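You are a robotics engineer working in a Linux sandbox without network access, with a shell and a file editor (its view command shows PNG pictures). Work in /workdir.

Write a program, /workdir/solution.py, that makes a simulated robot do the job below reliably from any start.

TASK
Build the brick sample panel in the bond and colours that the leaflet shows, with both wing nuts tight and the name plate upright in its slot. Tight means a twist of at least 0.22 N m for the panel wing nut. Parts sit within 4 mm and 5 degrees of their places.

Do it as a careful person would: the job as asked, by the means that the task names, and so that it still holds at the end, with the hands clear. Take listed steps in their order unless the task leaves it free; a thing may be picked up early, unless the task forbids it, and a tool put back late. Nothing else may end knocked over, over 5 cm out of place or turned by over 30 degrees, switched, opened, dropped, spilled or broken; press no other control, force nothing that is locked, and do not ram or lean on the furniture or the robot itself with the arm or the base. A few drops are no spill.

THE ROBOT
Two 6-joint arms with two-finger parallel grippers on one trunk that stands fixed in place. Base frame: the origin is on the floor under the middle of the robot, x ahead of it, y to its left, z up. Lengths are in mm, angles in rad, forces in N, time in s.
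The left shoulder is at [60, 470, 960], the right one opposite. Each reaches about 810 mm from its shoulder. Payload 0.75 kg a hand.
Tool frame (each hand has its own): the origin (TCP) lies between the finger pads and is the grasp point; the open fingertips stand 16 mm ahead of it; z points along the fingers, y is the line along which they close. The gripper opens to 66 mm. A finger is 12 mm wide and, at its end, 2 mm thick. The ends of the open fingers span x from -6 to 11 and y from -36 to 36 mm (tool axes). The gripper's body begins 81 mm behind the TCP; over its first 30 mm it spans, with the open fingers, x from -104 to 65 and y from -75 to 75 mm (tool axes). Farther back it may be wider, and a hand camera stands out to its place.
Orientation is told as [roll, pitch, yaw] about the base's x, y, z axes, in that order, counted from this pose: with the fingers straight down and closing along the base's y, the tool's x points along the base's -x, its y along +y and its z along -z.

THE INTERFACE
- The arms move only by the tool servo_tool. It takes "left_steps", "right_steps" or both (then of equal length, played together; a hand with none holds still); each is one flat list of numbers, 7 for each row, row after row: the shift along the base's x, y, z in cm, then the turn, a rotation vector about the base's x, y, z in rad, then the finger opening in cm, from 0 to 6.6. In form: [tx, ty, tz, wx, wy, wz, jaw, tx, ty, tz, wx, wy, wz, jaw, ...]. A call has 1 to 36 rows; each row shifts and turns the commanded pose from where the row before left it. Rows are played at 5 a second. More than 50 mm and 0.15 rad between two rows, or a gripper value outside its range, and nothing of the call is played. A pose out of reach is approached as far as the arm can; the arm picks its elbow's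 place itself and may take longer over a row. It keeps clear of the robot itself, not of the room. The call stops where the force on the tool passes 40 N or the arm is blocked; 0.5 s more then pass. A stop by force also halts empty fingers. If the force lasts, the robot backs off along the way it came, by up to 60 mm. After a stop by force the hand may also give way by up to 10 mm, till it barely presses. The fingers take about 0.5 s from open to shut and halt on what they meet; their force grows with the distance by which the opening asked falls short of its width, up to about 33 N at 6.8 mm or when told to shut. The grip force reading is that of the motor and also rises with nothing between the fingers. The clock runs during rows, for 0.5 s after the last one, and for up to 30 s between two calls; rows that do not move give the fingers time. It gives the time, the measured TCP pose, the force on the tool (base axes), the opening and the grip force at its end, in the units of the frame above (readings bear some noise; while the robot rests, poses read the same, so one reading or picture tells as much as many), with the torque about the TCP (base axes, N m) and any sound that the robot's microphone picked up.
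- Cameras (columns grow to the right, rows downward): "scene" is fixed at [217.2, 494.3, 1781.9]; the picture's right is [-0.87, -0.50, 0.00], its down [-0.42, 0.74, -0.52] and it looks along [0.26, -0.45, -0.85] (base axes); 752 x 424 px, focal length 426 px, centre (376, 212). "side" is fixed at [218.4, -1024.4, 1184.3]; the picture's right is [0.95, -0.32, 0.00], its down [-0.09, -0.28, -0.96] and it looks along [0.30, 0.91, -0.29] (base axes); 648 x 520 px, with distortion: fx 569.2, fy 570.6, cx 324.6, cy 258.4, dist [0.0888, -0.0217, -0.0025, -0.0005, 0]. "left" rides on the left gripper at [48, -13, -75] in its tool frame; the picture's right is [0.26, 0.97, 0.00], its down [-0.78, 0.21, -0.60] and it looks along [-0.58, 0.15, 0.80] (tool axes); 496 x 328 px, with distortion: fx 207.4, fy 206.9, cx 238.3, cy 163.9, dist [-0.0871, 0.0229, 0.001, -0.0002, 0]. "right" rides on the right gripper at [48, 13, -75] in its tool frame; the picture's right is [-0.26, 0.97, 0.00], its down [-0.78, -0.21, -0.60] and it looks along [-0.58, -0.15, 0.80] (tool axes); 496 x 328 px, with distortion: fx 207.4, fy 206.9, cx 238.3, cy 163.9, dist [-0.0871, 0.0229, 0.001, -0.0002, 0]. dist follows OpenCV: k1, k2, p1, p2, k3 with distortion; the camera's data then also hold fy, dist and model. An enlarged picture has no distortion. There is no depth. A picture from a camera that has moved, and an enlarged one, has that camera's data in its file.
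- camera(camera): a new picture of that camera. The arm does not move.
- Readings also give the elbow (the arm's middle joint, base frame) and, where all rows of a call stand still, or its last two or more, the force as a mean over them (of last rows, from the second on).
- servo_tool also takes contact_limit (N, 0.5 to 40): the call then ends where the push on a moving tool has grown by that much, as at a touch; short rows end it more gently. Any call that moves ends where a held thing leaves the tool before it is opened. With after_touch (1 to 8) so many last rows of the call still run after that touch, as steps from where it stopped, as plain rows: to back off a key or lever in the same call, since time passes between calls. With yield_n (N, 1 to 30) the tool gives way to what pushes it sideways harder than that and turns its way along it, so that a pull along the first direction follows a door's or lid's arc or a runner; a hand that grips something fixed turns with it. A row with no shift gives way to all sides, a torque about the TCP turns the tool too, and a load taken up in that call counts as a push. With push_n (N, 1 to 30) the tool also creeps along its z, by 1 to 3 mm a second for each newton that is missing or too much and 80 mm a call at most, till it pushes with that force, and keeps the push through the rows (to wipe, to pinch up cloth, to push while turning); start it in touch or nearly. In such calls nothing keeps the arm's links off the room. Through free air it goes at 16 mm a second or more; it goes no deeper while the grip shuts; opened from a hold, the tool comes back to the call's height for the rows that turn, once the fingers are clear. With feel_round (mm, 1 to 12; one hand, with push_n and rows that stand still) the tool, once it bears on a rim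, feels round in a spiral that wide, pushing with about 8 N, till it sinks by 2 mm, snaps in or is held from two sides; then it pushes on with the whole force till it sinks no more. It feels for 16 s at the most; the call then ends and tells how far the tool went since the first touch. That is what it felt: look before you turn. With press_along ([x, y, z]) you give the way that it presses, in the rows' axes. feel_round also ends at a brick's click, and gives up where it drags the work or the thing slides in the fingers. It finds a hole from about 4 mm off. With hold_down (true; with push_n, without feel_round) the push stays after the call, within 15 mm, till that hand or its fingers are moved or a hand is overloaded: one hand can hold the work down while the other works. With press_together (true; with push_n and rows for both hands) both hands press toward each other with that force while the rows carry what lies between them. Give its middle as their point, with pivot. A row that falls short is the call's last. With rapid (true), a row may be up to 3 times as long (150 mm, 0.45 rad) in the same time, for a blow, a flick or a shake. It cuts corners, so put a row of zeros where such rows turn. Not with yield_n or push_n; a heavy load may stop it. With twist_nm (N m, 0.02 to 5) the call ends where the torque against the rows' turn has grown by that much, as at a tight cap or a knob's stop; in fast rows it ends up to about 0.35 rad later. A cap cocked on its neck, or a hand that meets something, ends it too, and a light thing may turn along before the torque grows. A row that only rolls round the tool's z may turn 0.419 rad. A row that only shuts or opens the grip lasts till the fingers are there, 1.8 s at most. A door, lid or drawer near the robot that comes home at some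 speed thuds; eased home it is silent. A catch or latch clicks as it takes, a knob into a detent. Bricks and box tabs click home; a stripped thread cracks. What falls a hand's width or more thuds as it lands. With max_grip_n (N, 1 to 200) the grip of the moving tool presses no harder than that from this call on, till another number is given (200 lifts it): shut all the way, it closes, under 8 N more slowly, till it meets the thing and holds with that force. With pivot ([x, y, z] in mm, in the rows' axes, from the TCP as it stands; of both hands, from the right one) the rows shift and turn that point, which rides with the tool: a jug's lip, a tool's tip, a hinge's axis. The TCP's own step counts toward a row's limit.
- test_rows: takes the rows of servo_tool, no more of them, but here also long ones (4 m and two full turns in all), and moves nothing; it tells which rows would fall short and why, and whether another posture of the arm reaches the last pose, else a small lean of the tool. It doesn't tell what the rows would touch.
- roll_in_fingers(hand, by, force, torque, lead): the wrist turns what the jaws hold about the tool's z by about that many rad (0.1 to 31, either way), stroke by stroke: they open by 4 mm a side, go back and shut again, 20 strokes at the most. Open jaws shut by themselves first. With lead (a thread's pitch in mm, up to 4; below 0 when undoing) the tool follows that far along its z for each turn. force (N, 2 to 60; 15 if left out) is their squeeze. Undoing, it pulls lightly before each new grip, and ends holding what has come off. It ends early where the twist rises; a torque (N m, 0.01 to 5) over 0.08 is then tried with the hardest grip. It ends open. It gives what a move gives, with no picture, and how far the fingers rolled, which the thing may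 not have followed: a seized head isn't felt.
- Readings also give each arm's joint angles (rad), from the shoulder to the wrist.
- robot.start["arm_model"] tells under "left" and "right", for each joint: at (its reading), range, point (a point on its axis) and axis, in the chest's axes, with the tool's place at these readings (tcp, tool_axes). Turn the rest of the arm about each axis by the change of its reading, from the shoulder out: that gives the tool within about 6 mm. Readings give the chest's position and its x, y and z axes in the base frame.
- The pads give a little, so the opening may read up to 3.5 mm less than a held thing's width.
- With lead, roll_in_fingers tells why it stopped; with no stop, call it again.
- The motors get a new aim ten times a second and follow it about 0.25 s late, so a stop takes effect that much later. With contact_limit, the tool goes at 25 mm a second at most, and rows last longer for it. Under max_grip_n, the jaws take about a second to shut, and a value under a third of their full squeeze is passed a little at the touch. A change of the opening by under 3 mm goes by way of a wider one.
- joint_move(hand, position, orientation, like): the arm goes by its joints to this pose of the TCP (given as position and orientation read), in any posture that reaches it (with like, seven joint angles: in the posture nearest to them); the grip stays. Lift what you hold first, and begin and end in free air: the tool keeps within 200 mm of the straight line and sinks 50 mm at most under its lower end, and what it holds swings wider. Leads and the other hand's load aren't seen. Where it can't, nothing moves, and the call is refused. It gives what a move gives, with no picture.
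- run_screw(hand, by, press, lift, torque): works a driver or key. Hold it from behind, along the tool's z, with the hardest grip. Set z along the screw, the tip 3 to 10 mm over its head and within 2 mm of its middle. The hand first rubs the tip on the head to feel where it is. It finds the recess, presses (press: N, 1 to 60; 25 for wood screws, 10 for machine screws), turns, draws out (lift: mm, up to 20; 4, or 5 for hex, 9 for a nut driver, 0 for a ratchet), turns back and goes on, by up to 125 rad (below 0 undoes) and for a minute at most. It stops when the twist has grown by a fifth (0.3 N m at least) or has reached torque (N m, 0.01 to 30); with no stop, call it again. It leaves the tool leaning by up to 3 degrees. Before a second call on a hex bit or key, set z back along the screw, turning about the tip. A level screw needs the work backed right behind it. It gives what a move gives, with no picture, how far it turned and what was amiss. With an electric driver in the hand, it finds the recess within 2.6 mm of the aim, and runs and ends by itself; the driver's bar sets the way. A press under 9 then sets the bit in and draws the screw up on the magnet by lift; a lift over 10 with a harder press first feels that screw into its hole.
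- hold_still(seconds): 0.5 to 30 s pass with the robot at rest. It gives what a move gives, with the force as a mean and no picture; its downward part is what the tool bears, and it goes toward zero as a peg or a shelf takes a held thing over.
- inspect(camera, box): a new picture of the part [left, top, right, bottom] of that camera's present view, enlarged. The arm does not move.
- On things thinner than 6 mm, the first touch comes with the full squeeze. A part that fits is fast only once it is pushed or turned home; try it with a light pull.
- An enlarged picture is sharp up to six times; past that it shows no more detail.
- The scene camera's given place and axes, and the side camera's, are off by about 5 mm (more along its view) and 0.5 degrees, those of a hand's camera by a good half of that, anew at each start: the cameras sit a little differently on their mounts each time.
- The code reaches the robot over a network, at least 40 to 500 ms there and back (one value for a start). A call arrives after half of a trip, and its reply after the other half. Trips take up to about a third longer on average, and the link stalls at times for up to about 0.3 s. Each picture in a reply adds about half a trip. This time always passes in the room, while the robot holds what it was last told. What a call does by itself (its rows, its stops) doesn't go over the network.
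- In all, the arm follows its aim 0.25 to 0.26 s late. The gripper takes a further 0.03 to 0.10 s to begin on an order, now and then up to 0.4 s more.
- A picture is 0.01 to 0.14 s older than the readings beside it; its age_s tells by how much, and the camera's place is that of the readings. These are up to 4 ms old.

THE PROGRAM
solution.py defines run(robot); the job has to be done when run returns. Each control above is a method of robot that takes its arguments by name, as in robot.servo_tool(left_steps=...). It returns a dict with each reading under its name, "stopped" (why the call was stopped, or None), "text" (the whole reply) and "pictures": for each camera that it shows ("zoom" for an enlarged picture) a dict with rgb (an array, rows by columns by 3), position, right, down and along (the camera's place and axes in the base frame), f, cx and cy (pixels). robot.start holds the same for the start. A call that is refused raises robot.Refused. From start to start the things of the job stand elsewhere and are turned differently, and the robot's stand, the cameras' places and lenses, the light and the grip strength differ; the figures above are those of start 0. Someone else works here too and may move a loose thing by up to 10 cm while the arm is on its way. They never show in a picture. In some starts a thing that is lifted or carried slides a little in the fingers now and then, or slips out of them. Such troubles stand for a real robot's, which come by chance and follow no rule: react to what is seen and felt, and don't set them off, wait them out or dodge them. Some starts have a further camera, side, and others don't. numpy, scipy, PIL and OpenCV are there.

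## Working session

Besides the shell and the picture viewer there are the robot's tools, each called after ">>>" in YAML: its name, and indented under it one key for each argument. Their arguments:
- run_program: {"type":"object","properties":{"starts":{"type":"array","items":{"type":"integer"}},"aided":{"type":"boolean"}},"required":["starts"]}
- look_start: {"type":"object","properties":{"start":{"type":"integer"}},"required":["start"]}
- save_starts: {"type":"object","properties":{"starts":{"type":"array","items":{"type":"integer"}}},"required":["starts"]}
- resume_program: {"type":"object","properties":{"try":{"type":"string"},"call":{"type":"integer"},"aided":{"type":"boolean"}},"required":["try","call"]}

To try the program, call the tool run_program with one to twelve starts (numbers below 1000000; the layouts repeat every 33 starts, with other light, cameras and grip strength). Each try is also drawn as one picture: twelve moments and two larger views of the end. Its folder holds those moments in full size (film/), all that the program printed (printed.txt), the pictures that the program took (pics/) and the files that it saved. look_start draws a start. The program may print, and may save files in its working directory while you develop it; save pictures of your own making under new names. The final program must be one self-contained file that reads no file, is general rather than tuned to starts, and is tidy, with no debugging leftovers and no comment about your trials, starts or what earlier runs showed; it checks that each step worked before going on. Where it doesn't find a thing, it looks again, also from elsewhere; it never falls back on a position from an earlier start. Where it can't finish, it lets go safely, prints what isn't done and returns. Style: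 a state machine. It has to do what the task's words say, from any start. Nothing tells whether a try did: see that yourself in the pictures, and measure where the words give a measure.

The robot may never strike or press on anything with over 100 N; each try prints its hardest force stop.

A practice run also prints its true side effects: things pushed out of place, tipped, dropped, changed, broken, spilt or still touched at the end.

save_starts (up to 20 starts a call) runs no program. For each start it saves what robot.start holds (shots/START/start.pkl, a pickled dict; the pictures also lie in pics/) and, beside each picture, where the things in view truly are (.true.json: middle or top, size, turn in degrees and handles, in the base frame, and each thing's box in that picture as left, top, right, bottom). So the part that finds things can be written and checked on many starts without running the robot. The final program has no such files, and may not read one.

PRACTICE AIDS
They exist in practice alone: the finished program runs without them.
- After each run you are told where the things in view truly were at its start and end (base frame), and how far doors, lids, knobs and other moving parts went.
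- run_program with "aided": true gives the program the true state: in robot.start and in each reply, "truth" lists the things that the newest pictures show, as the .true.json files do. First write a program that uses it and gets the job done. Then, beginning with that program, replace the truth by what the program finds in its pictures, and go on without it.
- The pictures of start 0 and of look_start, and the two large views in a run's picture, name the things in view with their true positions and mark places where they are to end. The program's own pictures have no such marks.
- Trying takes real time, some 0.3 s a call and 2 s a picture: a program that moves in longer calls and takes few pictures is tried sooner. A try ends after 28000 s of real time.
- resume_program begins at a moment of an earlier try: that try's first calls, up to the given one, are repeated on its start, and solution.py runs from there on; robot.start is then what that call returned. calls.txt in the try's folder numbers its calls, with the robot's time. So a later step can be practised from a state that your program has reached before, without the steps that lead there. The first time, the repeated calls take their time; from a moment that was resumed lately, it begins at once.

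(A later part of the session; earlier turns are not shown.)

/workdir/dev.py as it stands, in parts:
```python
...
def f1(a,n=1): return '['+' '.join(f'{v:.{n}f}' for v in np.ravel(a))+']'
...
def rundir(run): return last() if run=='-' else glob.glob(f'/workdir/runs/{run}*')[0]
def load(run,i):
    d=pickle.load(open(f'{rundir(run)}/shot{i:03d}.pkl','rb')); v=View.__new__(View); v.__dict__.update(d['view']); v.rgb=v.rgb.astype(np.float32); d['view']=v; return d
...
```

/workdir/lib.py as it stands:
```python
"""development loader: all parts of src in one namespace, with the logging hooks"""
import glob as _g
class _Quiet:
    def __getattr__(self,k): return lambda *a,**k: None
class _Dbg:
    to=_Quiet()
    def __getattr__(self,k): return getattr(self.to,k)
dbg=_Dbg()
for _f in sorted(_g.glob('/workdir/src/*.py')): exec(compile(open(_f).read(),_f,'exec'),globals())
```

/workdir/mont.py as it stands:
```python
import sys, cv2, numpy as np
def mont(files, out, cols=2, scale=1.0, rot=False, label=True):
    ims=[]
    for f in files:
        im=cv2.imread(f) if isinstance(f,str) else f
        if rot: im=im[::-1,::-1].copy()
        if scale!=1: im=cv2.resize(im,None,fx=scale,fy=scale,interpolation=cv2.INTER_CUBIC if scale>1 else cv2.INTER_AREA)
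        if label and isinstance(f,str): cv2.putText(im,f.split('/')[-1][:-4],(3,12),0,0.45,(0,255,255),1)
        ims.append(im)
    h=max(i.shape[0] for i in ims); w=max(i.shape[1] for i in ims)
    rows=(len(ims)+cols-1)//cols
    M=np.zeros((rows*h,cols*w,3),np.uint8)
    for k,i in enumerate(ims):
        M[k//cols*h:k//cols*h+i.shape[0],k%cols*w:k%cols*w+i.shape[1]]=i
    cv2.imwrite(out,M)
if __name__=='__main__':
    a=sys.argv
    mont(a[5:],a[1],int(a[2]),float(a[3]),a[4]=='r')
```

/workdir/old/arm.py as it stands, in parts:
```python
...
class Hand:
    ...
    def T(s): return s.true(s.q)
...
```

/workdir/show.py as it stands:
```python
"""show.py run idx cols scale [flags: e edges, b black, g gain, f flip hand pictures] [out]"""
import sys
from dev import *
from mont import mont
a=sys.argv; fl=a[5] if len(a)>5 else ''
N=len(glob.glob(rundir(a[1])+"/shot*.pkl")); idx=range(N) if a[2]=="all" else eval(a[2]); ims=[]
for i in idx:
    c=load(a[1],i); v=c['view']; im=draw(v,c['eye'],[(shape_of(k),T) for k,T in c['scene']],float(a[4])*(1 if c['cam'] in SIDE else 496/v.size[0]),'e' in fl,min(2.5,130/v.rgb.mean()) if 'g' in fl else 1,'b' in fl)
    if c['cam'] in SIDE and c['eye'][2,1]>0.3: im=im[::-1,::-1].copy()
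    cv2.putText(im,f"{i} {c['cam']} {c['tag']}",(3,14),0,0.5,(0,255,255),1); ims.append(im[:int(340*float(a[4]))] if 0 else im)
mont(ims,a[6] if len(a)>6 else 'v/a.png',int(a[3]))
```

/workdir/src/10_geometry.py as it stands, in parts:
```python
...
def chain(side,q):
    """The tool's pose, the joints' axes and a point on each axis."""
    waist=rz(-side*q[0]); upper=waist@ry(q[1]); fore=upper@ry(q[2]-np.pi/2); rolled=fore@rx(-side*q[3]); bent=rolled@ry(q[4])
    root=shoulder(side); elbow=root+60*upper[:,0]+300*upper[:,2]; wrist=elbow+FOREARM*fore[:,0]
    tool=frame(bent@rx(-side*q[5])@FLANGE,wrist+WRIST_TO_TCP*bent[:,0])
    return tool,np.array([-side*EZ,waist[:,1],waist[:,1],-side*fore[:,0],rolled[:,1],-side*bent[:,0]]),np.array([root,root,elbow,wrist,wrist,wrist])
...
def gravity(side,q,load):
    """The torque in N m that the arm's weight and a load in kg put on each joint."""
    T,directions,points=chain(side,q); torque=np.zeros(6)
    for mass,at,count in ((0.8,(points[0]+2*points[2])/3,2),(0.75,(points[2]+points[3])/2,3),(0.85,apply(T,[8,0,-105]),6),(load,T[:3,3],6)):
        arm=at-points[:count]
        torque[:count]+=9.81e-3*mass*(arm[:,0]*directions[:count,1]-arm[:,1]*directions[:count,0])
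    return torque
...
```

View /workdir/runs/050_start20/film.png

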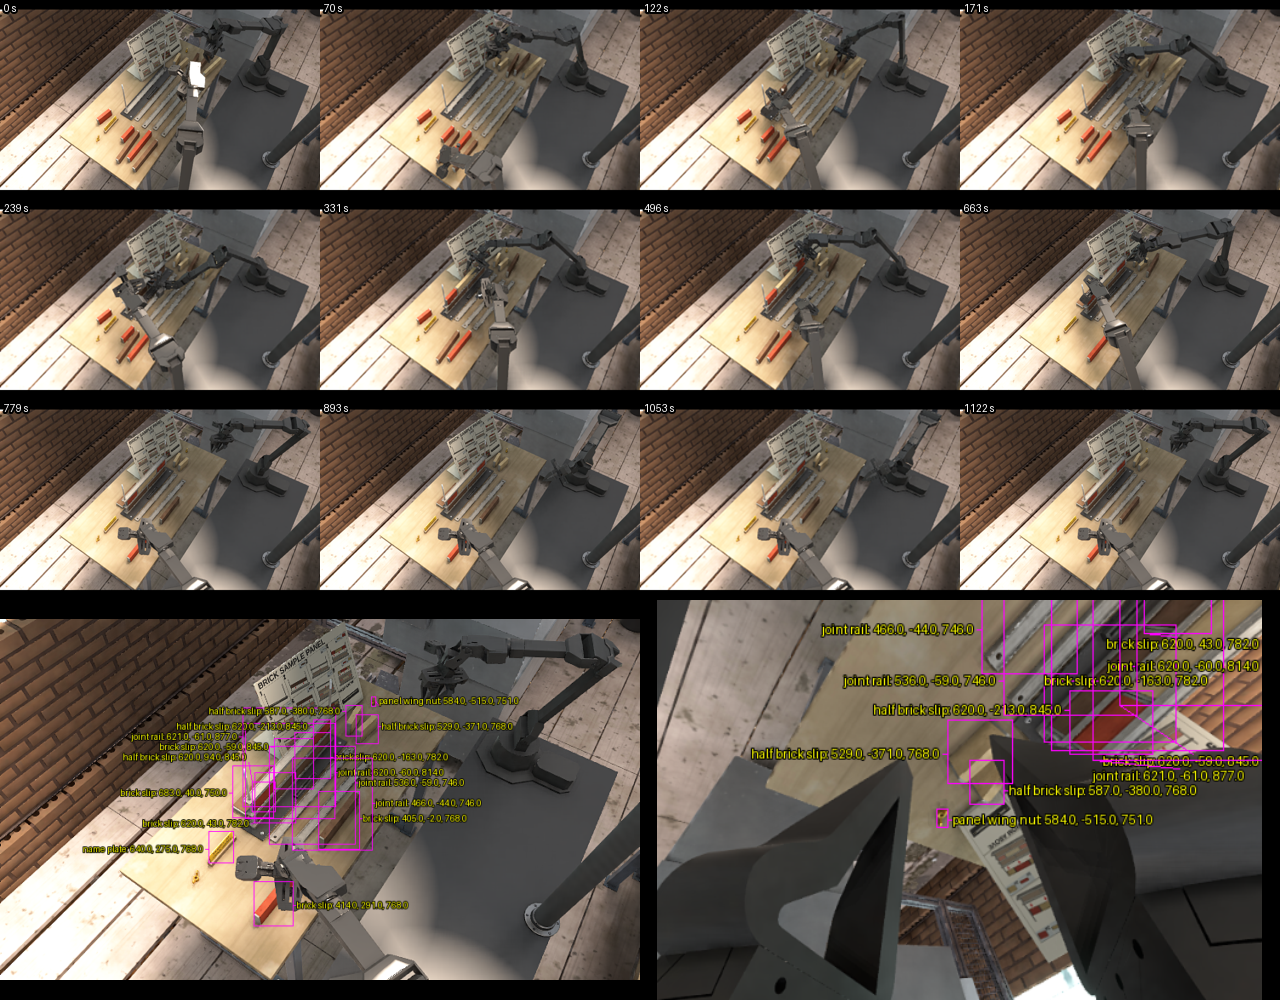

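```bash
cd /workdir && sed -n '350,416p' runs/050_start20/log.txt | cut -c1-250; echo ....; sed -n '203,262p' runs/050_start20/log.txt | cut -c1-250
```

```text
#295 562s STATE choose the full brown slip 1 of course 3
#295 562s STATE fetch the full brown slip 1 of course 3
#295 562s left lean 20.0
#295 562s right lean 30.0
#295 562s pick full brown left [461.3 333.7 740.1] z [0.0 -0.5 -0.9] skew 0.0
#297 570s look 101 left q0.69 n175 x0.7 hand[-0.5 -0.1 -0.1][-0.0 0.1 -0.1]
#297 570s located full brown [7.2]
#297 570s confirm 0.72 brown
#297 570s seen full brown est [461.5 333.3 768.5] yaw 3.0 tilt 0.0
#299 573s look 102 left q0.70 n158 x1.3 hand[0.8 0.3 0.1][0.1 -0.2 0.0]
#304 580s miss [-0.3 -0.7 -1.0]
#305 581s shut left [461.6 343.7 793.5] q [0.04 0.52 1.91 0.85 0.80 1.13] F [-3.7 1.1 5.4] M [-0.26 -0.08 0.01] gap 19.9 32.7
#306 583s STATE fit the full brown slip 1 of course 3
#306 583s lean [20.0 24.0 4.0]
#312 596s look 103 right q0.46 n266 x3.3 hand[-0.2 0.0 2.3][0.3 -0.1 -0.1] full brown[1.6 0.1 -5.3][0.5 -0.1 0.6] m0.50
#313 596s look 104 left q0.60 n284 x2.3 hand[0.4 0.2 1.2][-0.2 -0.1 0.2] full brown[1.4 0.9 -1.0][0.1 0.6 0.2] m0.64
#313 596s hover full brown est [602.3 44.1 980.6] yaw 2.6 tilt 23.9
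#313 596s lean [20.0 24.0 4.0]
#317 603s look 105 right q0.49 n214 x3.1 hand[-0.1 -0.5 -1.0][-0.2 0.1 -0.0] full brown[0.1 -0.1 0.4][-0.2 0.1 0.2] m0.61
#318 603s look 106 left q0.61 n234 x0.9 hand[0.1 -0.1 0.1][-0.0 -0.1 -0.0] full brown[0.1 0.0 -0.0][0.0 0.1 0.0] m0.57
#318 603s low full brown est [605.5 44.6 921.9] yaw 1.4 tilt 20.8
#318 603s edge [-9.0 -13.8 -101.8 101.1 11.6 12.0]
#319 607s landed [-16.3 -17.7 -101.1 101.9 4.1 2.2] 4 11
#320 609s landed [-17.4 -20.0 -101.2 101.8 2.9 1.6] 4 10
#321 611s landed [-16.3 -20.4 -100.5 102.5 3.7 2.1] 4 9
#322 614s landed [-12.6 -20.1 -98.8 104.0 4.4 1.6] 4 8
#325 620s STATE check the full brown slip 1 of course 3
#326 620s look 107 right q0.34 n264 x3.6 hand[0.1 0.1 0.9][0.0 -0.1 0.0]
#327 620s look 108 left q0.45 n421 x0.9 hand[0.2 0.2 0.0][0.0 -0.0 0.0]
#328 620s look 109 right q0.47 n248 x2.8 hand[0.0 0.0 0.1][0.0 -0.0 0.0]
#329 620s look 110 left q0.61 n377 x4.9 hand[-0.0 0.0 0.0][0.0 -0.0 -0.0]
#329 620s stood full brown est [612.4 48.6 911.5] yaw 5.7 tilt 6.0
#329 620s rel [-5.3 3.7 3.0] [-0.4 5.9 5.7] 0.65
#329 620s STATE mend the full brown slip 1 of course 3
#336 634s shut left [589.5 58.5 942.2] q [0.56 0.78 0.90 0.40 0.83 1.93] F [5.8 -5.3 -0.3] M [-0.06 0.17 0.08] gap 20.0 33.3
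#338 635s look 111 right q0.55 n193 x3.9 hand[-0.2 0.1 -0.6][-0.0 0.0 0.0] full brown[-2.5 -2.2 -1.8][0.1 2.9 1.1] m0.62
#339 635s look 112 left q0.63 n216 x4.2 hand[1.5 0.1 0.1][-0.1 -0.3 0.2] full brown[0.4 -0.0 -0.0][-0.1 -0.3 -0.1] m0.79
#339 635s again full brown est [601.7 44.6 918.4] yaw 1.1 tilt 17.6
#340 639s landed [-18.6 -20.6 -102.4 100.6 3.4 0.2] 4 11
#341 642s landed [-18.6 -16.8 -101.9 101.1 2.0 1.5] 4 10
#342 644s landed [-20.2 -17.3 -102.6 100.4 1.8 0.7] 4 9
#345 650s TEXT ['heard: thud']
#345 650s STATE check the full brown slip 1 of course 3
#346 650s look 113 right q0.42 n228 x1.9 hand[0.0 -0.1 -0.1][0.0 0.0 -0.0]
#347 650s look 114 left q0.53 n421 x1.3 hand[-0.4 -0.1 0.2][-0.0 0.1 -0.0]
#347 650s stood full brown est [614.5 44.0 907.8] yaw -0.1 tilt 5.4
#347 650s rel [-3.3 -0.8 -0.6] [-0.0 -5.4 -0.1] 0.37
#347 650s STATE mend the full brown slip 1 of course 3
#354 663s shut left [588.9 58.4 931.0] q [0.57 0.80 0.89 0.39 0.84 1.93] F [8.0 -5.3 -1.2] M [0.01 -0.01 0.00] gap 0.0 25.9
#354 663s TROUBLE          ~~~~~~~~~~~~~~^^
  File "/workdir/src/70_slips.py", line 113, in mend
    hand.move(held@grip,step=4,touch=True); slip.put(hand.pose@inverse(grip),doubt_of(1,1)); shut_on(hand,slip,grip)
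                                                                                             ~~~~~~~^^^^^^^^^^^^^^^^
  File "/workdir/src/65_handling.py", line 27, in shut_on
    if not 0.85*width-2<hand.gap<(width+20*np.sin(skew))/np.cos(skew)+2.5: raise Trouble(f'the {thing.kind} is not between the fingers')
                                                                           ^^^^^^^^^^^^^^^^^^^^^^^^^^^^^^^^^^^^^^^^^^^^^^^^^^^^^^^^^^^^^
lib.Trouble: the full brown is not between the fingers

#355 663s snap 115 scene trouble
#355 663s STATE recover the full brown slip 1 of course 3
#356 665s STATE survey the full brown slip 1 of course 3
#362 674s look 116 scene q0.55 n1105 x2.3
#362 674s doubtful
#362 674s missing {}
#362 674s STATE choose the full brown slip 1 of course 3
#362 674s STATE fetch the full brown slip 1 of course 3
#362 674s left lean inf
....
#174 330s left lean inf
#174 330s right lean 12.0
#174 330s skew [-28.2 18.4 8.0 -0.2] 1 -1.94
#174 330s pick half red left [698.0 261.8 739.7] z [0.3 -0.4 -0.8] skew 20.11
#176 348s look 60 left q0.54 n174 x0.8 hand[0.5 0.2 0.8][-0.1 -0.1 0.1]
#176 348s located half red [7.2]
#176 348s confirm 0.72 red
#176 348s seen half red est [697.9 261.6 768.2] yaw -9.2 tilt 0.0
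#178 350s look 61 left q0.57 n177 x1.1 hand[0.1 0.5 -0.3][0.0 -0.0 0.1]
#181 356s miss [1.4 -0.6 1.7]
#182 357s shut left [696.1 257.0 802.2] q [0.17 1.14 0.64 0.59 0.98 -1.66] F [11.6 -1.4 0.8] M [-0.03 0.11 -0.08] gap 19.8 32.9
#183 359s TROUBLE h
    self.step.fetch()
    ~~~~~~~~~~~~~~~^^
  File "/workdir/src/70_slips.py", line 54, in fetch
    self.part=fetch(self.hand,things,grips,slip_grips)
              ~~~~~^^^^^^^^^^^^^^^^^^^^^^^^^^^^^^^^^^^
  File "/workdir/src/65_handling.py", line 123, in fetch
    giver,thing,grip=way_to_bring(hand.world,things,any_grips); pick(giver,thing,grip)
                                                                ~~~~^^^^^^^^^^^^^^^^^^
  File "/workdir/src/65_handling.py", line 72, in pick
    if has_lost(hand): raise Trouble(f'the {thing.kind} has left the fingers')
                       ^^^^^^^^^^^^^^^^^^^^^^^^^^^^^^^^^^^^^^^^^^^^^^^^^^^^^^^
lib.Trouble: the half red has left the fingers

#184 359s snap 62 scene trouble
#184 359s STATE recover the half red slip 3 of course 2
#184 359s STATE survey the half red slip 3 of course 2
#185 361s TEXT ['stopped in row 1 (left hand): the held thing left the tool; the commanded pose is now the measured one']
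#186 362s TROUBLE          ~~~~~^^
  File "/workdir/src/80_job.py", line 30, in survey
    survey(self.world)
    ~~~~~~^^^^^^^^^^^^
  File "/workdir/src/62_survey.py", line 76, in survey
    for name in ('right','left'): world.hands[name].travel(parked(world.hands[name]),0)
                                  ~~~~~~~~~~~~~~~~~~~~~~~~^^^^^^^^^^^^^^^^^^^^^^^^^^^^^
  File "/workdir/src/50_hand.py", line 221, in travel
    self.follow(corners,jaw,step)
    ~~~~~~~~~~~^^^^^^^^^^^^^^^^^^
  File "/workdir/src/50_hand.py", line 225, in follow
    if why: raise Trouble(why)
            ^^^^^^^^^^^^^^^^^^
lib.Trouble: stopped in row 1 (left hand): the held thing left the tool; the commanded pose is now the measured one

#187 362s snap 63 scene trouble
#187 362s STATE recover the half red slip 3 of course 2
#187 362s STATE survey the half red slip 3 of course 2
#193 373s look 64 scene q0.57 n1154 x1.4
#193 373s doubtful
#193 373s found half red [702.4 244.5 740.0] -7.19 14.05
#193 373s look 65 scene q0.72 n35 x0.0
#193 373s missing {}
#193 373s STATE choose the half red slip 3 of course 2
#193 373s STATE fetch the half red slip 3 of course 2
#193 373s left lean inf
#193 373s right lean 12.0
#193 373s skew [-34.1 18.1 11.0 0.2] -1 -1.82
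#193 373s pick half red left [702.4 244.5 740.0] z [0.4 -0.5 -0.8] skew 21.19
#195 401s look 66 left q0.56 n222 x1.2 hand[0.4 0.9 -0.6][0.1 -0.0 0.1]
#195 401s located half red [7.8]
```

```bash
cd /workdir && python3 show.py 050 "[103,104,105,106,107,108,111,112,113]" 3 1.0 e && python3 - <<'E'
from dev import *
rec=pickle.load(open('runs/050_start20/rec.pkl','rb'))
k=[i for i,r in enumerate(rec) if r['h']=='left' and r['load']>0.4]
for i in k[-22:]:
    r=rec[i]; T=chain(1,r['q'])[0]; G=chain(1,r['goal'])[0]
    print(i,r['touch'],r['n'],'q',f1(r['q'],3),'goal-q',f1((r['goal']-r['q'])*1000,0),'aim-q',f1((r['aim']-r['q'])*1000,0),'d',f1(r['d'],1),'miss',f1(T[:3,3]-G[:3,3]),'F',f1(r['F']),f"sh {gravity(1,r['q'],0.42)[1]:.1f}")
E
```

```text
257 False 1 q [0.911 0.993 0.782 0.070 1.339 2.534] goal-q [2 0 8 -2 -4 -5] aim-q [-1 -20 -63 9 64 -17] d [1.0 0.4 1.0 -1.0 -1.0 1.0] miss [1.3 -0.7 2.3] F [2.2 -2.8 -3.3] sh 12.0
258 False 1 q [0.913 0.993 0.792 0.066 1.332 2.532] goal-q [-0 0 -2 2 3 -3] aim-q [-2 -20 -71 12 70 -21] d [1.0 0.4 1.0 -1.0 -1.0 -1.0] miss [0.3 0.1 -0.7] F [2.6 -3.4 -4.1] sh 11.9
259 True 3 q [0.913 1.009 0.803 0.066 1.309 2.531] goal-q [-0 3 -2 2 -4 -2] aim-q [-3 -3 -71 16 63 -20] d [0.5 1.0 1.0 1.0 -1.0 -1.0] miss [-0.3 0.8 1.4] F [-4.5 4.3 2.2] sh 12.0
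266 False 4 q [0.913 0.979 0.630 0.068 1.550 2.538] goal-q [2 -40 68 -2 -59 -3] aim-q [-6 -6 -159 14 106 -12] d [-0.5 -0.1 -1.0 0.5 1.0 1.0] miss [0.2 1.0 -2.4] F [1.5 -2.2 -7.3] sh 11.9
267 False 2 q [0.911 0.983 0.763 0.068 1.386 2.531] goal-q [2 4 -5 -1 -2 -2] aim-q [-4 -8 -66 12 61 -19] d [0.4 1.0 1.0 -1.0 -1.0 -1.0] miss [0.2 1.5 0.7] F [0.3 -1.1 -2.6] sh 11.9
268 False 1 q [0.911 0.998 0.756 0.070 1.356 2.529] goal-q [1 9 6 1 6 -1] aim-q [-6 -2 -95 18 68 -18] d [0.5 1.0 -1.0 1.0 -1.0 -1.0] miss [2.9 -2.7 6.7] F [-4.8 7.3 -3.3] sh 12.0
269 False 1 q [0.911 1.002 0.782 0.075 1.361 2.527] goal-q [1 5 -20 -4 1 1] aim-q [-6 -3 -82 11 79 -14] d [0.5 1.0 1.0 0.5 1.0 -0.5] miss [-3.0 3.2 -3.3] F [-2.6 2.6 -2.3] sh 11.9
270 True 3 q [0.911 1.028 0.764 0.072 1.333 2.531] goal-q [1 -3 10 -1 -2 -3] aim-q [-6 -9 -54 12 62 -16] d [0.5 1.0 1.0 -1.0 -1.0 1.0] miss [1.3 -1.4 1.4] F [4.1 -5.1 8.7] sh 12.0
293 False 4 q [0.909 0.995 0.609 0.072 1.548 2.524] goal-q [0 -36 60 0 -53 -5] aim-q [-6 -4 -168 15 113 -16] d [-0.5 -0.4 -1.0 -0.5 1.0 1.0] miss [-0.7 0.9 -2.7] F [1.3 -1.3 -7.4] sh 12.0
294 False 3 q [0.913 0.997 0.768 0.073 1.377 2.525] goal-q [-1 -10 -1 -2 -8 2] aim-q [-4 -19 -79 14 69 -14] d [1.0 0.5 1.0 -0.5 -1.0 1.0] miss [-2.5 2.2 -6.0] F [4.1 -4.5 -4.0] sh 11.9
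295 False 1 q [0.913 1.004 0.777 0.075 1.346 2.525] goal-q [-2 -4 6 -2 -6 2] aim-q [-9 -11 -60 13 60 -13] d [-1.0 1.0 1.0 -0.5 -1.0 1.0] miss [-1.4 -0.8 -0.6] F [1.3 -0.7 -1.6] sh 12.0
296 True 3 q [0.911 1.023 0.780 0.075 1.323 2.529] goal-q [0 -4 15 -2 -14 -2] aim-q [-8 -13 -50 12 51 -16] d [-1.0 1.0 1.0 -1.0 -1.0 1.0] miss [0.0 -0.7 2.1] F [0.1 -0.1 5.9] sh 12.0
318 False 4 q [0.913 0.995 0.578 0.075 1.557 2.522] goal-q [-2 -38 62 -2 -44 0] aim-q [-5 -11 -148 13 102 -12] d [0.5 -0.1 -1.0 -0.5 1.0 1.0] miss [-0.9 -1.4 -3.6] F [1.0 -0.8 -6.9] sh 12.0
319 False 2 q [0.911 1.000 0.737 0.077 1.389 2.529] goal-q [2 -17 3 1 1 -1] aim-q [-3 -22 -85 19 77 -15] d [-0.3 0.5 1.0 1.0 -1.0 1.0] miss [0.5 1.9 -8.8] F [4.9 -6.4 -4.7] sh 12.0
320 False 1 q [0.918 1.005 0.724 0.075 1.365 2.525] goal-q [0 3 16 -6 10 0] aim-q [-1 -4 -89 8 73 -19] d [1.0 1.0 -1.0 -1.0 -1.0 -1.0] miss [3.0 -5.7 6.7] F [-2.6 2.7 -2.4] sh 12.1
321 False 1 q [0.918 1.007 0.754 0.075 1.374 2.524] goal-q [0 1 -14 -6 1 1] aim-q [-3 -5 -81 7 80 -17] d [0.5 1.0 1.0 -1.0 1.0 -0.5] miss [-2.8 1.9 -3.6] F [0.2 -1.2 -3.7] sh 12.0
322 True 3 q [0.920 1.025 0.745 0.070 1.347 2.527] goal-q [-2 0 9 -1 -4 -1] aim-q [-5 -5 -61 10 61 -16] d [0.5 1.0 1.0 -1.0 -1.0 1.0] miss [-0.0 -2.1 3.1] F [3.2 -1.8 3.6] sh 12.0
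341 False 4 q [0.909 0.979 0.630 0.070 1.538 2.536] goal-q [2 -35 62 2 -52 -4] aim-q [-4 0 -175 14 119 -13] d [-0.5 -0.3 -1.0 -0.3 1.0 1.0] miss [1.0 1.2 -1.7] F [1.1 -1.4 -6.7] sh 12.0
342 False 2 q [0.913 0.988 0.766 0.072 1.375 2.532] goal-q [-1 -4 1 -1 -4 -5] aim-q [-3 -9 -73 13 65 -23] d [1.0 1.0 1.0 1.0 -1.0 -1.0] miss [-1.3 0.6 -2.0] F [0.5 -1.6 -3.3] sh 11.9
343 False 1 q [0.913 0.993 0.787 0.066 1.337 2.538] goal-q [1 -3 14 0 -11 -5] aim-q [-2 -10 -60 11 57 -20] d [1.0 1.0 1.0 -1.0 -1.0 1.0] miss [1.2 -0.4 2.2] F [0.4 -0.9 -1.8] sh 11.9
344 False 1 q [0.915 0.993 0.805 0.066 1.325 2.532] goal-q [-1 -3 -4 0 1 1] aim-q [-3 -18 -81 11 71 -19] d [1.0 0.5 1.0 -0.5 -1.0 -1.0] miss [-1.1 0.8 -3.1] F [3.6 -5.4 -3.6] sh 11.9
345 True 3 q [0.915 1.007 0.810 0.066 1.299 2.532] goal-q [-1 2 2 0 -4 1] aim-q [-4 -6 -71 11 63 -19] d [0.5 1.0 1.0 -0.5 -1.0 -0.5] miss [-0.2 -0.5 1.9] F [-1.7 1.7 3.8] sh 11.9
```

View /workdir/v/a.png

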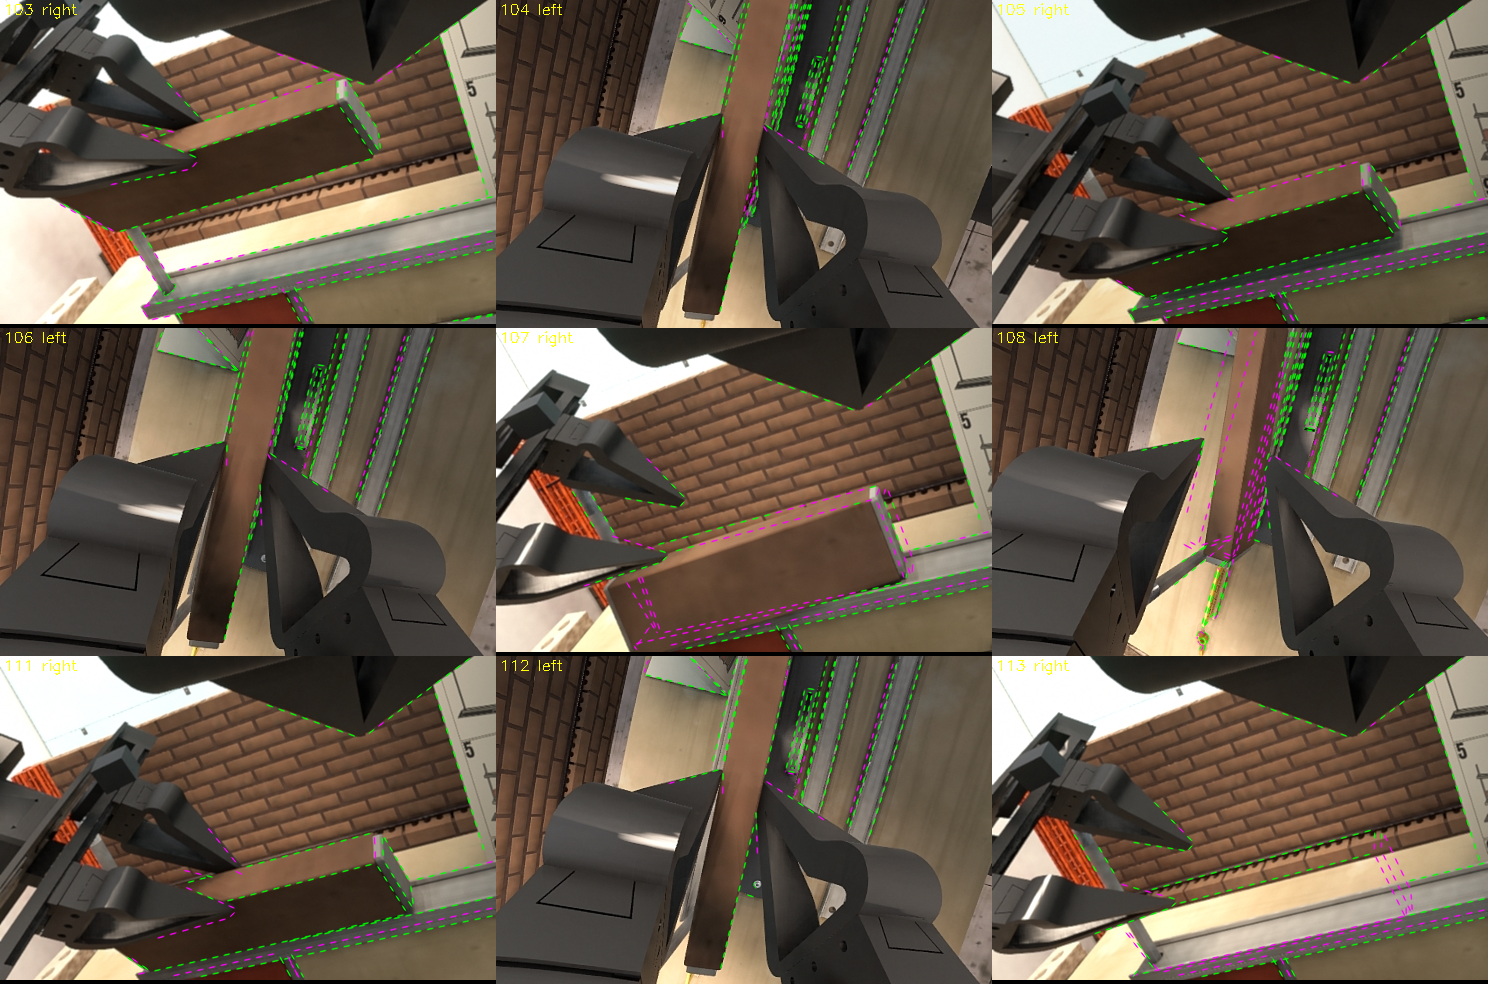

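```bash
cd /workdir && cat > rr.py <<'E'
from dev import *
import sys
rec=pickle.load(open(rundir(sys.argv[1])+'/rec.pkl','rb')); lo,hi=int(sys.argv[2]),int(sys.argv[3])
for i,r in enumerate(rec):
    if lo<=i<hi and r['load']>float(sys.argv[4]):
        s=SIDE[r['h']]; T=chain(s,r['q'])[0]; G=chain(s,r['goal'])[0]
        print(i,r['h'][0],'T' if r['touch'] else '-',r['n'],f1(T[:3,3],0),'q',f1(r['q'],2),'asked',f1((r['goal']-r['start'])*1000,0),'short',f1((r['goal']-r['q'])*1000,0),'aim-q',f1((r['aim']-r['q'])*1000,0),'miss',f1(T[:3,3]-G[:3,3]),'F',f1(r['F'],0),f"sh {gravity(s,r['q'],r['load'])[1]:.1f}")
E
python3 rr.py 050 0 235 0.4 | cut -c1-220
```

```text
10 l - 4 [364 331 870] q [0.11 0.09 2.28 0.80 0.83 1.17] asked [-0 -212 -37 -188 172 260] short [-5 6 3 -3 1 -7] aim-q [-3 -34 -12 5 6 -3] miss [1.5 -1.9 2.7] F [0 -0 -7] sh 5.7
12 l - 12 [609 56 885] q [0.55 0.99 0.69 0.42 0.94 1.96] asked [447 896 -1578 -379 94 780] short [3 -1 8 -4 -7 -5] aim-q [2 -21 -13 9 -11 -7] miss [1.2 0.9 2.1] F [-8 6 -4] sh 12.8
13 l - 1 [607 54 879] q [0.55 1.00 0.67 0.42 0.95 1.95] asked [-4 13 -5 3 5 -9] short [-4 -1 3 -2 -2 -1] aim-q [-3 -22 -14 9 -10 -6] miss [-1.5 -2.4 0.4] F [-10 5 -5] sh 12.8
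14 l - 1 [610 54 881] q [0.55 1.00 0.67 0.42 0.94 1.95] asked [-4 -1 3 -2 -2 -1] short [-4 -2 10 3 2 1] aim-q [-4 -35 -2 5 -7 -2] miss [0.6 -2.6 2.5] F [4 -2 -4] sh 12.8
15 l T 4 [608 58 819] q [0.55 1.06 0.76 0.47 0.81 1.88] asked [-4 63 75 40 -119 -57] short [-2 7 -22 -7 17 8] aim-q [-3 -15 -14 3 -0 3] miss [-1.7 -0.2 -2.2] F [0 -1 -2] sh 12.8
16 l T 6 [609 62 814] q [0.55 1.04 0.82 0.49 0.76 1.85] asked [-7 -7 46 15 -36 -27] short [-2 10 -10 -9 13 9] aim-q [1 -62 -2 1 -4 4] miss [0.5 -2.0 4.9] F [13 -7 -8] sh 12.8
24 r - 4 [422 -451 870] q [0.05 0.19 2.00 -0.01 0.95 1.67] asked [0 -160 -58 -0 217 0] short [0 6 5 -0 -8 0] aim-q [0 -33 -13 -1 -0 4] miss [1.1 0.0 3.6] F [1 0 -7] sh 6.9
26 r - 13 [606 -165 875] q [0.55 0.99 0.59 -0.13 1.35 2.16] asked [501 804 -1409 -133 410 495] short [3 -3 -6 -4 5 -2] aim-q [-0 -17 -25 -6 7 1] miss [0.1 -0.9 -3.8] F [-9 -5 -4] sh 12.3
27 r - 1 [612 -163 878] q [0.56 1.00 0.57 -0.15 1.34 2.17] asked [9 -42 82 -22 -63 8] short [4 -45 93 -1 -46 4] aim-q [6 -31 -15 -11 6 2] miss [6.2 1.0 1.6] F [6 4 -4] sh 12.4
28 r - 1 [606 -164 878] q [0.56 1.00 0.56 -0.15 1.38 2.16] asked [4 -45 93 -1 -46 4] short [-0 -49 103 -2 -84 11] aim-q [4 -35 12 -3 -13 4] miss [0.1 0.0 0.8] F [-7 -5 -4] sh 12.3
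29 r T 4 [599 -165 836] q [0.56 0.99 0.72 -0.15 1.24 2.17] asked [-8 -24 141 6 -136 10] short [-9 -13 -18 -0 3 -4] aim-q [-8 -30 -11 -4 -3 1] miss [-7.2 2.4 -13.9] F [3 2 -4] sh 12.2
30 r T 2 [600 -165 814] q [0.56 1.02 0.75 -0.14 1.19 2.17] asked [-13 26 5 7 -53 2] short [-10 1 -19 -0 -2 0] aim-q [-11 -15 -12 -3 -7 4] miss [-7.2 3.1 -5.4] F [-5 -1 -3] sh 12.3
31 r T 7 [604 -165 811] q [0.56 1.01 0.78 -0.15 1.13 2.19] asked [-7 4 22 -5 -43 12] short [-5 11 -9 8 11 -2] aim-q [-1 -51 -3 -3 5 3] miss [0.2 2.5 4.3] F [12 6 -7] sh 12.3
79 r - 4 [347 -466 861] q [-0.43 0.16 2.30 0.78 1.07 0.78] asked [0 -227 -17 -120 164 218] short [-2 3 -3 -3 1 1] aim-q [-0 -31 -11 4 7 5] miss [-0.4 1.0 0.5] F [1 -0 -8] sh 5.4
81 r - 15 [613 -79 941] q [0.47 0.93 0.64 0.58 1.08 1.83] asked [908 768 -1625 -193 -10 1031] short [6 -11 32 4 -17 -9] aim-q [5 -34 14 10 -18 -7] miss [3.9 -2.5 3.4] F [-10 -4 -5] sh 12.5
82 r - 1 [608 -75 931] q [0.48 0.94 0.66 0.59 1.07 1.83] asked [6 -12 42 6 -28 -13] short [-1 -14 20 1 -16 -13] aim-q [4 -43 7 14 -13 -6] miss [-0.7 0.9 -3.2] F [-1 -1 -6] sh 12.5
83 r - 1 [610 -74 936] q [0.48 0.94 0.65 0.58 1.07 1.83] asked [-1 -14 20 1 -16 -13] short [-1 -14 33 6 -19 -15] aim-q [0 -43 -10 9 -7 -8] miss [0.9 1.1 1.2] F [-4 -2 -6] sh 12.6
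84 r T 4 [608 -74 881] q [0.48 0.98 0.75 0.64 0.98 1.74] asked [-6 57 82 55 -92 -83] short [-4 15 -19 -2 7 4] aim-q [-2 -16 -8 14 -6 -1] miss [-2.5 1.2 3.2] F [0 0 -3] sh 12.6
85 r T 7 [610 -69 869] q [0.48 1.01 0.74 0.65 0.95 1.74] asked [11 36 -19 3 -19 -0] short [4 8 -7 -3 8 -0] aim-q [8 -65 4 12 -5 -5] miss [2.3 -1.6 3.9] F [8 3 -6] sh 12.7
86 r T 2 [609 -69 869] q [0.48 1.01 0.74 0.65 0.95 1.74] asked [4 2 6 -1 2 -4] short [4 4 3 -1 0 1] aim-q [9 -70 14 14 -12 -4] miss [2.7 -1.8 3.9] F [13 5 -5] sh 12.7
87 r T 3 [608 -71 870] q [0.48 0.99 0.76 0.65 0.94 1.72] asked [5 -3 16 1 -5 -3] short [5 11 -8 -2 5 13] aim-q [10 -62 3 14 -8 9] miss [2.5 -2.9 5.0] F [12 5 -5] sh 12.6
162 l - 4 [469 346 867] q [0.04 0.35 1.89 0.74 0.94 1.29] asked [-0 -159 -30 -102 143 161] short [-0 4 -9 -0 4 0] aim-q [1 -54 -60 -34 63 40] miss [-2.2 0.3 -0.9] F [0 0 -7] sh 8.0
164 l - 12 [593 56 1013] q [0.59 0.79 0.66 0.29 1.05 2.09] asked [536 519 -1361 -417 171 748] short [-13 81 -132 32 61 -46] aim-q [-15 43 -192 2 114 -11] miss [-8.4 3.4 5.6] F [-9 5 -6] sh 12.2
165 l - 1 [592 57 995] q [0.58 0.79 0.71 0.32 1.02 2.05] asked [-14 42 -58 46 21 -60] short [-7 42 -116 20 52 -34] aim-q [-15 12 -182 -4 111 -4] miss [-6.3 4.3 -15.1] F [-2 -1 -6] sh 12.2
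166 l - 1 [592 58 999] q [0.58 0.79 0.70 0.33 1.03 2.05] asked [-7 42 -116 20 52 -34] short [-6 45 -107 18 40 -41] aim-q [-16 20 -178 -2 104 -15] miss [-7.0 4.7 -10.6] F [-6 4 -7] sh 12.2
167 l T 4 [599 57 956] q [0.56 0.84 0.74 0.38 0.96 1.99] asked [-19 97 -31 71 -32 -78] short [-5 45 -78 16 42 -16] aim-q [-17 23 -152 1 95 7] miss [-3.8 3.4 1.9] F [-9 4 -5] sh 12.4
168 l T 6 [595 59 947] q [0.56 0.82 0.83 0.42 0.91 1.94] asked [-13 19 14 37 -10 -51] short [-9 45 -67 -2 38 -3] aim-q [-17 -18 -104 -17 91 20] miss [-6.5 -1.0 6.9] F [7 -5 -0] sh 12.3
169 l T 6 [594 59 947] q [0.56 0.82 0.82 0.41 0.92 1.96] asked [-10 50 -77 -2 43 -2] short [-12 48 -73 3 35 -16] aim-q [-20 -15 -110 -12 88 7] miss [-8.7 -1.4 6.0] F [8 -8 0] sh 12.3
170 l T 6 [594 59 947] q [0.56 0.82 0.81 0.41 0.93 1.97] asked [-13 54 -83 2 40 -15] short [-11 51 -74 2 31 -25] aim-q [-23 -13 -111 -13 84 -2] miss [-9.0 -0.7 6.8] F [8 -8 0] sh 12.3
171 l T 6 [597 61 948] q [0.56 0.83 0.80 0.41 0.93 1.99] asked [-12 56 -84 2 35 -25] short [-7 49 -70 1 26 -44] aim-q [-18 27 -144 -14 94 -20] miss [-7.6 1.1 7.0] F [-13 7 -1] sh 12.3
181 l - 2 [598 58 955] q [0.56 0.85 0.72 0.39 0.99 1.98] asked [-9 115 -261 -6 191 56] short [-4 42 -83 6 27 2] aim-q [-12 31 -167 -9 105 19] miss [-7.1 3.6 -2.9] F [-9 5 -5] sh 12.4
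182 l T 6 [594 60 948] q [0.56 0.80 0.86 0.43 0.88 1.92] asked [-8 -20 92 31 -99 -75] short [-7 32 -44 -13 13 -14] aim-q [-11 -20 -93 -19 80 -1] miss [-7.8 -2.1 5.8] F [7 -7 1] sh 12.2
183 l T 7 [595 60 948] q [0.56 0.81 0.85 0.42 0.88 1.90] asked [-8 37 -53 -14 17 -14] short [-9 33 -45 -5 15 7] aim-q [-13 -20 -93 -10 82 20] miss [-7.7 -2.2 5.7] F [9 -6 0] sh 12.2
184 l T 6 [595 59 948] q [0.56 0.81 0.85 0.43 0.88 1.89] asked [-10 38 -54 -5 20 8] short [-9 37 -54 -14 17 16] aim-q [-19 -16 -102 -21 83 29] miss [-9.4 -2.6 5.2] F [9 -7 2] sh 12.2
201 r - 4 [472 -406 869] q [0.15 0.34 1.77 -0.00 1.02 1.61] asked [0 -137 -55 0 193 0] short [0 3 1 0 1 0] aim-q [-1 -40 -18 -0 8 2] miss [0.7 -0.0 1.5] F [1 0 -7] sh 8.1
202 r - 13 [404 -0 824] q [0.94 0.99 0.75 -0.01 1.38 2.52] asked [779 650 -1014 -1 365 915] short [-7 2 2 2 -1 -1] aim-q [-5 -16 -18 1 1 3] miss [-2.7 2.9 2.1] F [-4 -7 -4] sh 12.0
203 r - 1 [408 -3 811] q [0.93 1.02 0.74 -0.01 1.38 2.52] asked [-3 23 -3 -2 -4 2] short [2 -6 12 2 -6 2] aim-q [-3 -22 -7 1 -5 5] miss [1.9 -0.2 0.3] F [-5 -7 -3] sh 12.0
204 r - 1 [407 -3 811] q [0.93 1.02 0.74 -0.01 1.39 2.53] asked [2 -6 12 2 -6 2] short [2 -6 12 -2 -8 -4] aim-q [1 -29 -7 1 5 -0] miss [1.0 -0.0 0.3] F [1 2 -4] sh 12.0
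205 r T 3 [406 -5 800] q [0.93 1.03 0.76 -0.01 1.36 2.53] asked [2 13 26 -2 -40 -4] short [2 6 2 2 -12 0] aim-q [2 -13 6 1 -12 -1] miss [0.7 -1.8 3.7] F [1 0 10] sh 12.0
213 r - 4 [409 -2 866] q [0.93 1.02 0.55 0.00 1.58 2.52] asked [0 -68 -104 -0 172 0] short [0 -68 135 -0 -88 1] aim-q [-3 -30 -13 2 6 -2] miss [2.7 3.4 1.0] F [-5 -6 -4] sh 12.1
214 r - 3 [407 -5 817] q [0.93 1.02 0.71 0.00 1.43 2.52] asked [4 -34 221 -2 -209 1] short [4 -36 64 -1 -50 1] aim-q [3 -32 1 -0 -2 -2] miss [2.4 -0.7 -2.3] F [3 3 -5] sh 12.0
215 r - 1 [405 -3 806] q [0.94 1.02 0.74 -0.01 1.38 2.53] asked [9 -10 50 -13 -62 15] short [2 -10 19 -4 -17 8] aim-q [3 -32 2 -4 -4 8] miss [0.1 -0.1 -0.3] F [2 3 -3] sh 12.0
216 r T 3 [406 -3 795] q [0.94 1.03 0.78 -0.01 1.33 2.54] asked [2 9 31 -4 -48 8] short [2 6 -2 1 -1 -2] aim-q [4 -13 1 -0 -3 1] miss [1.0 -0.5 2.8] F [0 -1 0] sh 12.0
225 l - 4 [404 4 861] q [0.91 0.99 0.62 0.06 1.55 2.53] asked [0 -68 -103 0 171 -1] short [0 -42 65 2 -61 -6] aim-q [-5 1 -173 14 116 -11] miss [-1.0 2.0 -5.1] F [2 -2 -7] sh 12.0
226 l - 3 [403 5 816] q [0.91 1.00 0.76 0.07 1.39 2.53] asked [0 -9 152 5 -179 -7] short [0 -16 16 2 -24 -5] aim-q [-5 -16 -74 15 66 -18] miss [-1.3 2.8 -4.7] F [3 -4 -3] sh 11.9
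227 l - 1 [404 4 809] q [0.91 1.00 0.78 0.07 1.35 2.53] asked [-1 -12 38 2 -60 1] short [-1 -12 22 2 -27 -2] aim-q [-5 -16 -73 15 65 -11] miss [-1.0 0.8 -0.2] F [3 -4 -4] sh 11.9
228 l T 3 [404 3 796] q [0.91 1.01 0.81 0.07 1.31 2.53] asked [-1 8 33 2 -57 -2] short [-1 -3 11 -0 -13 -2] aim-q [-5 -1 -61 14 58 -17] miss [-0.6 -0.4 1.5] F [-2 4 7] sh 11.9
```

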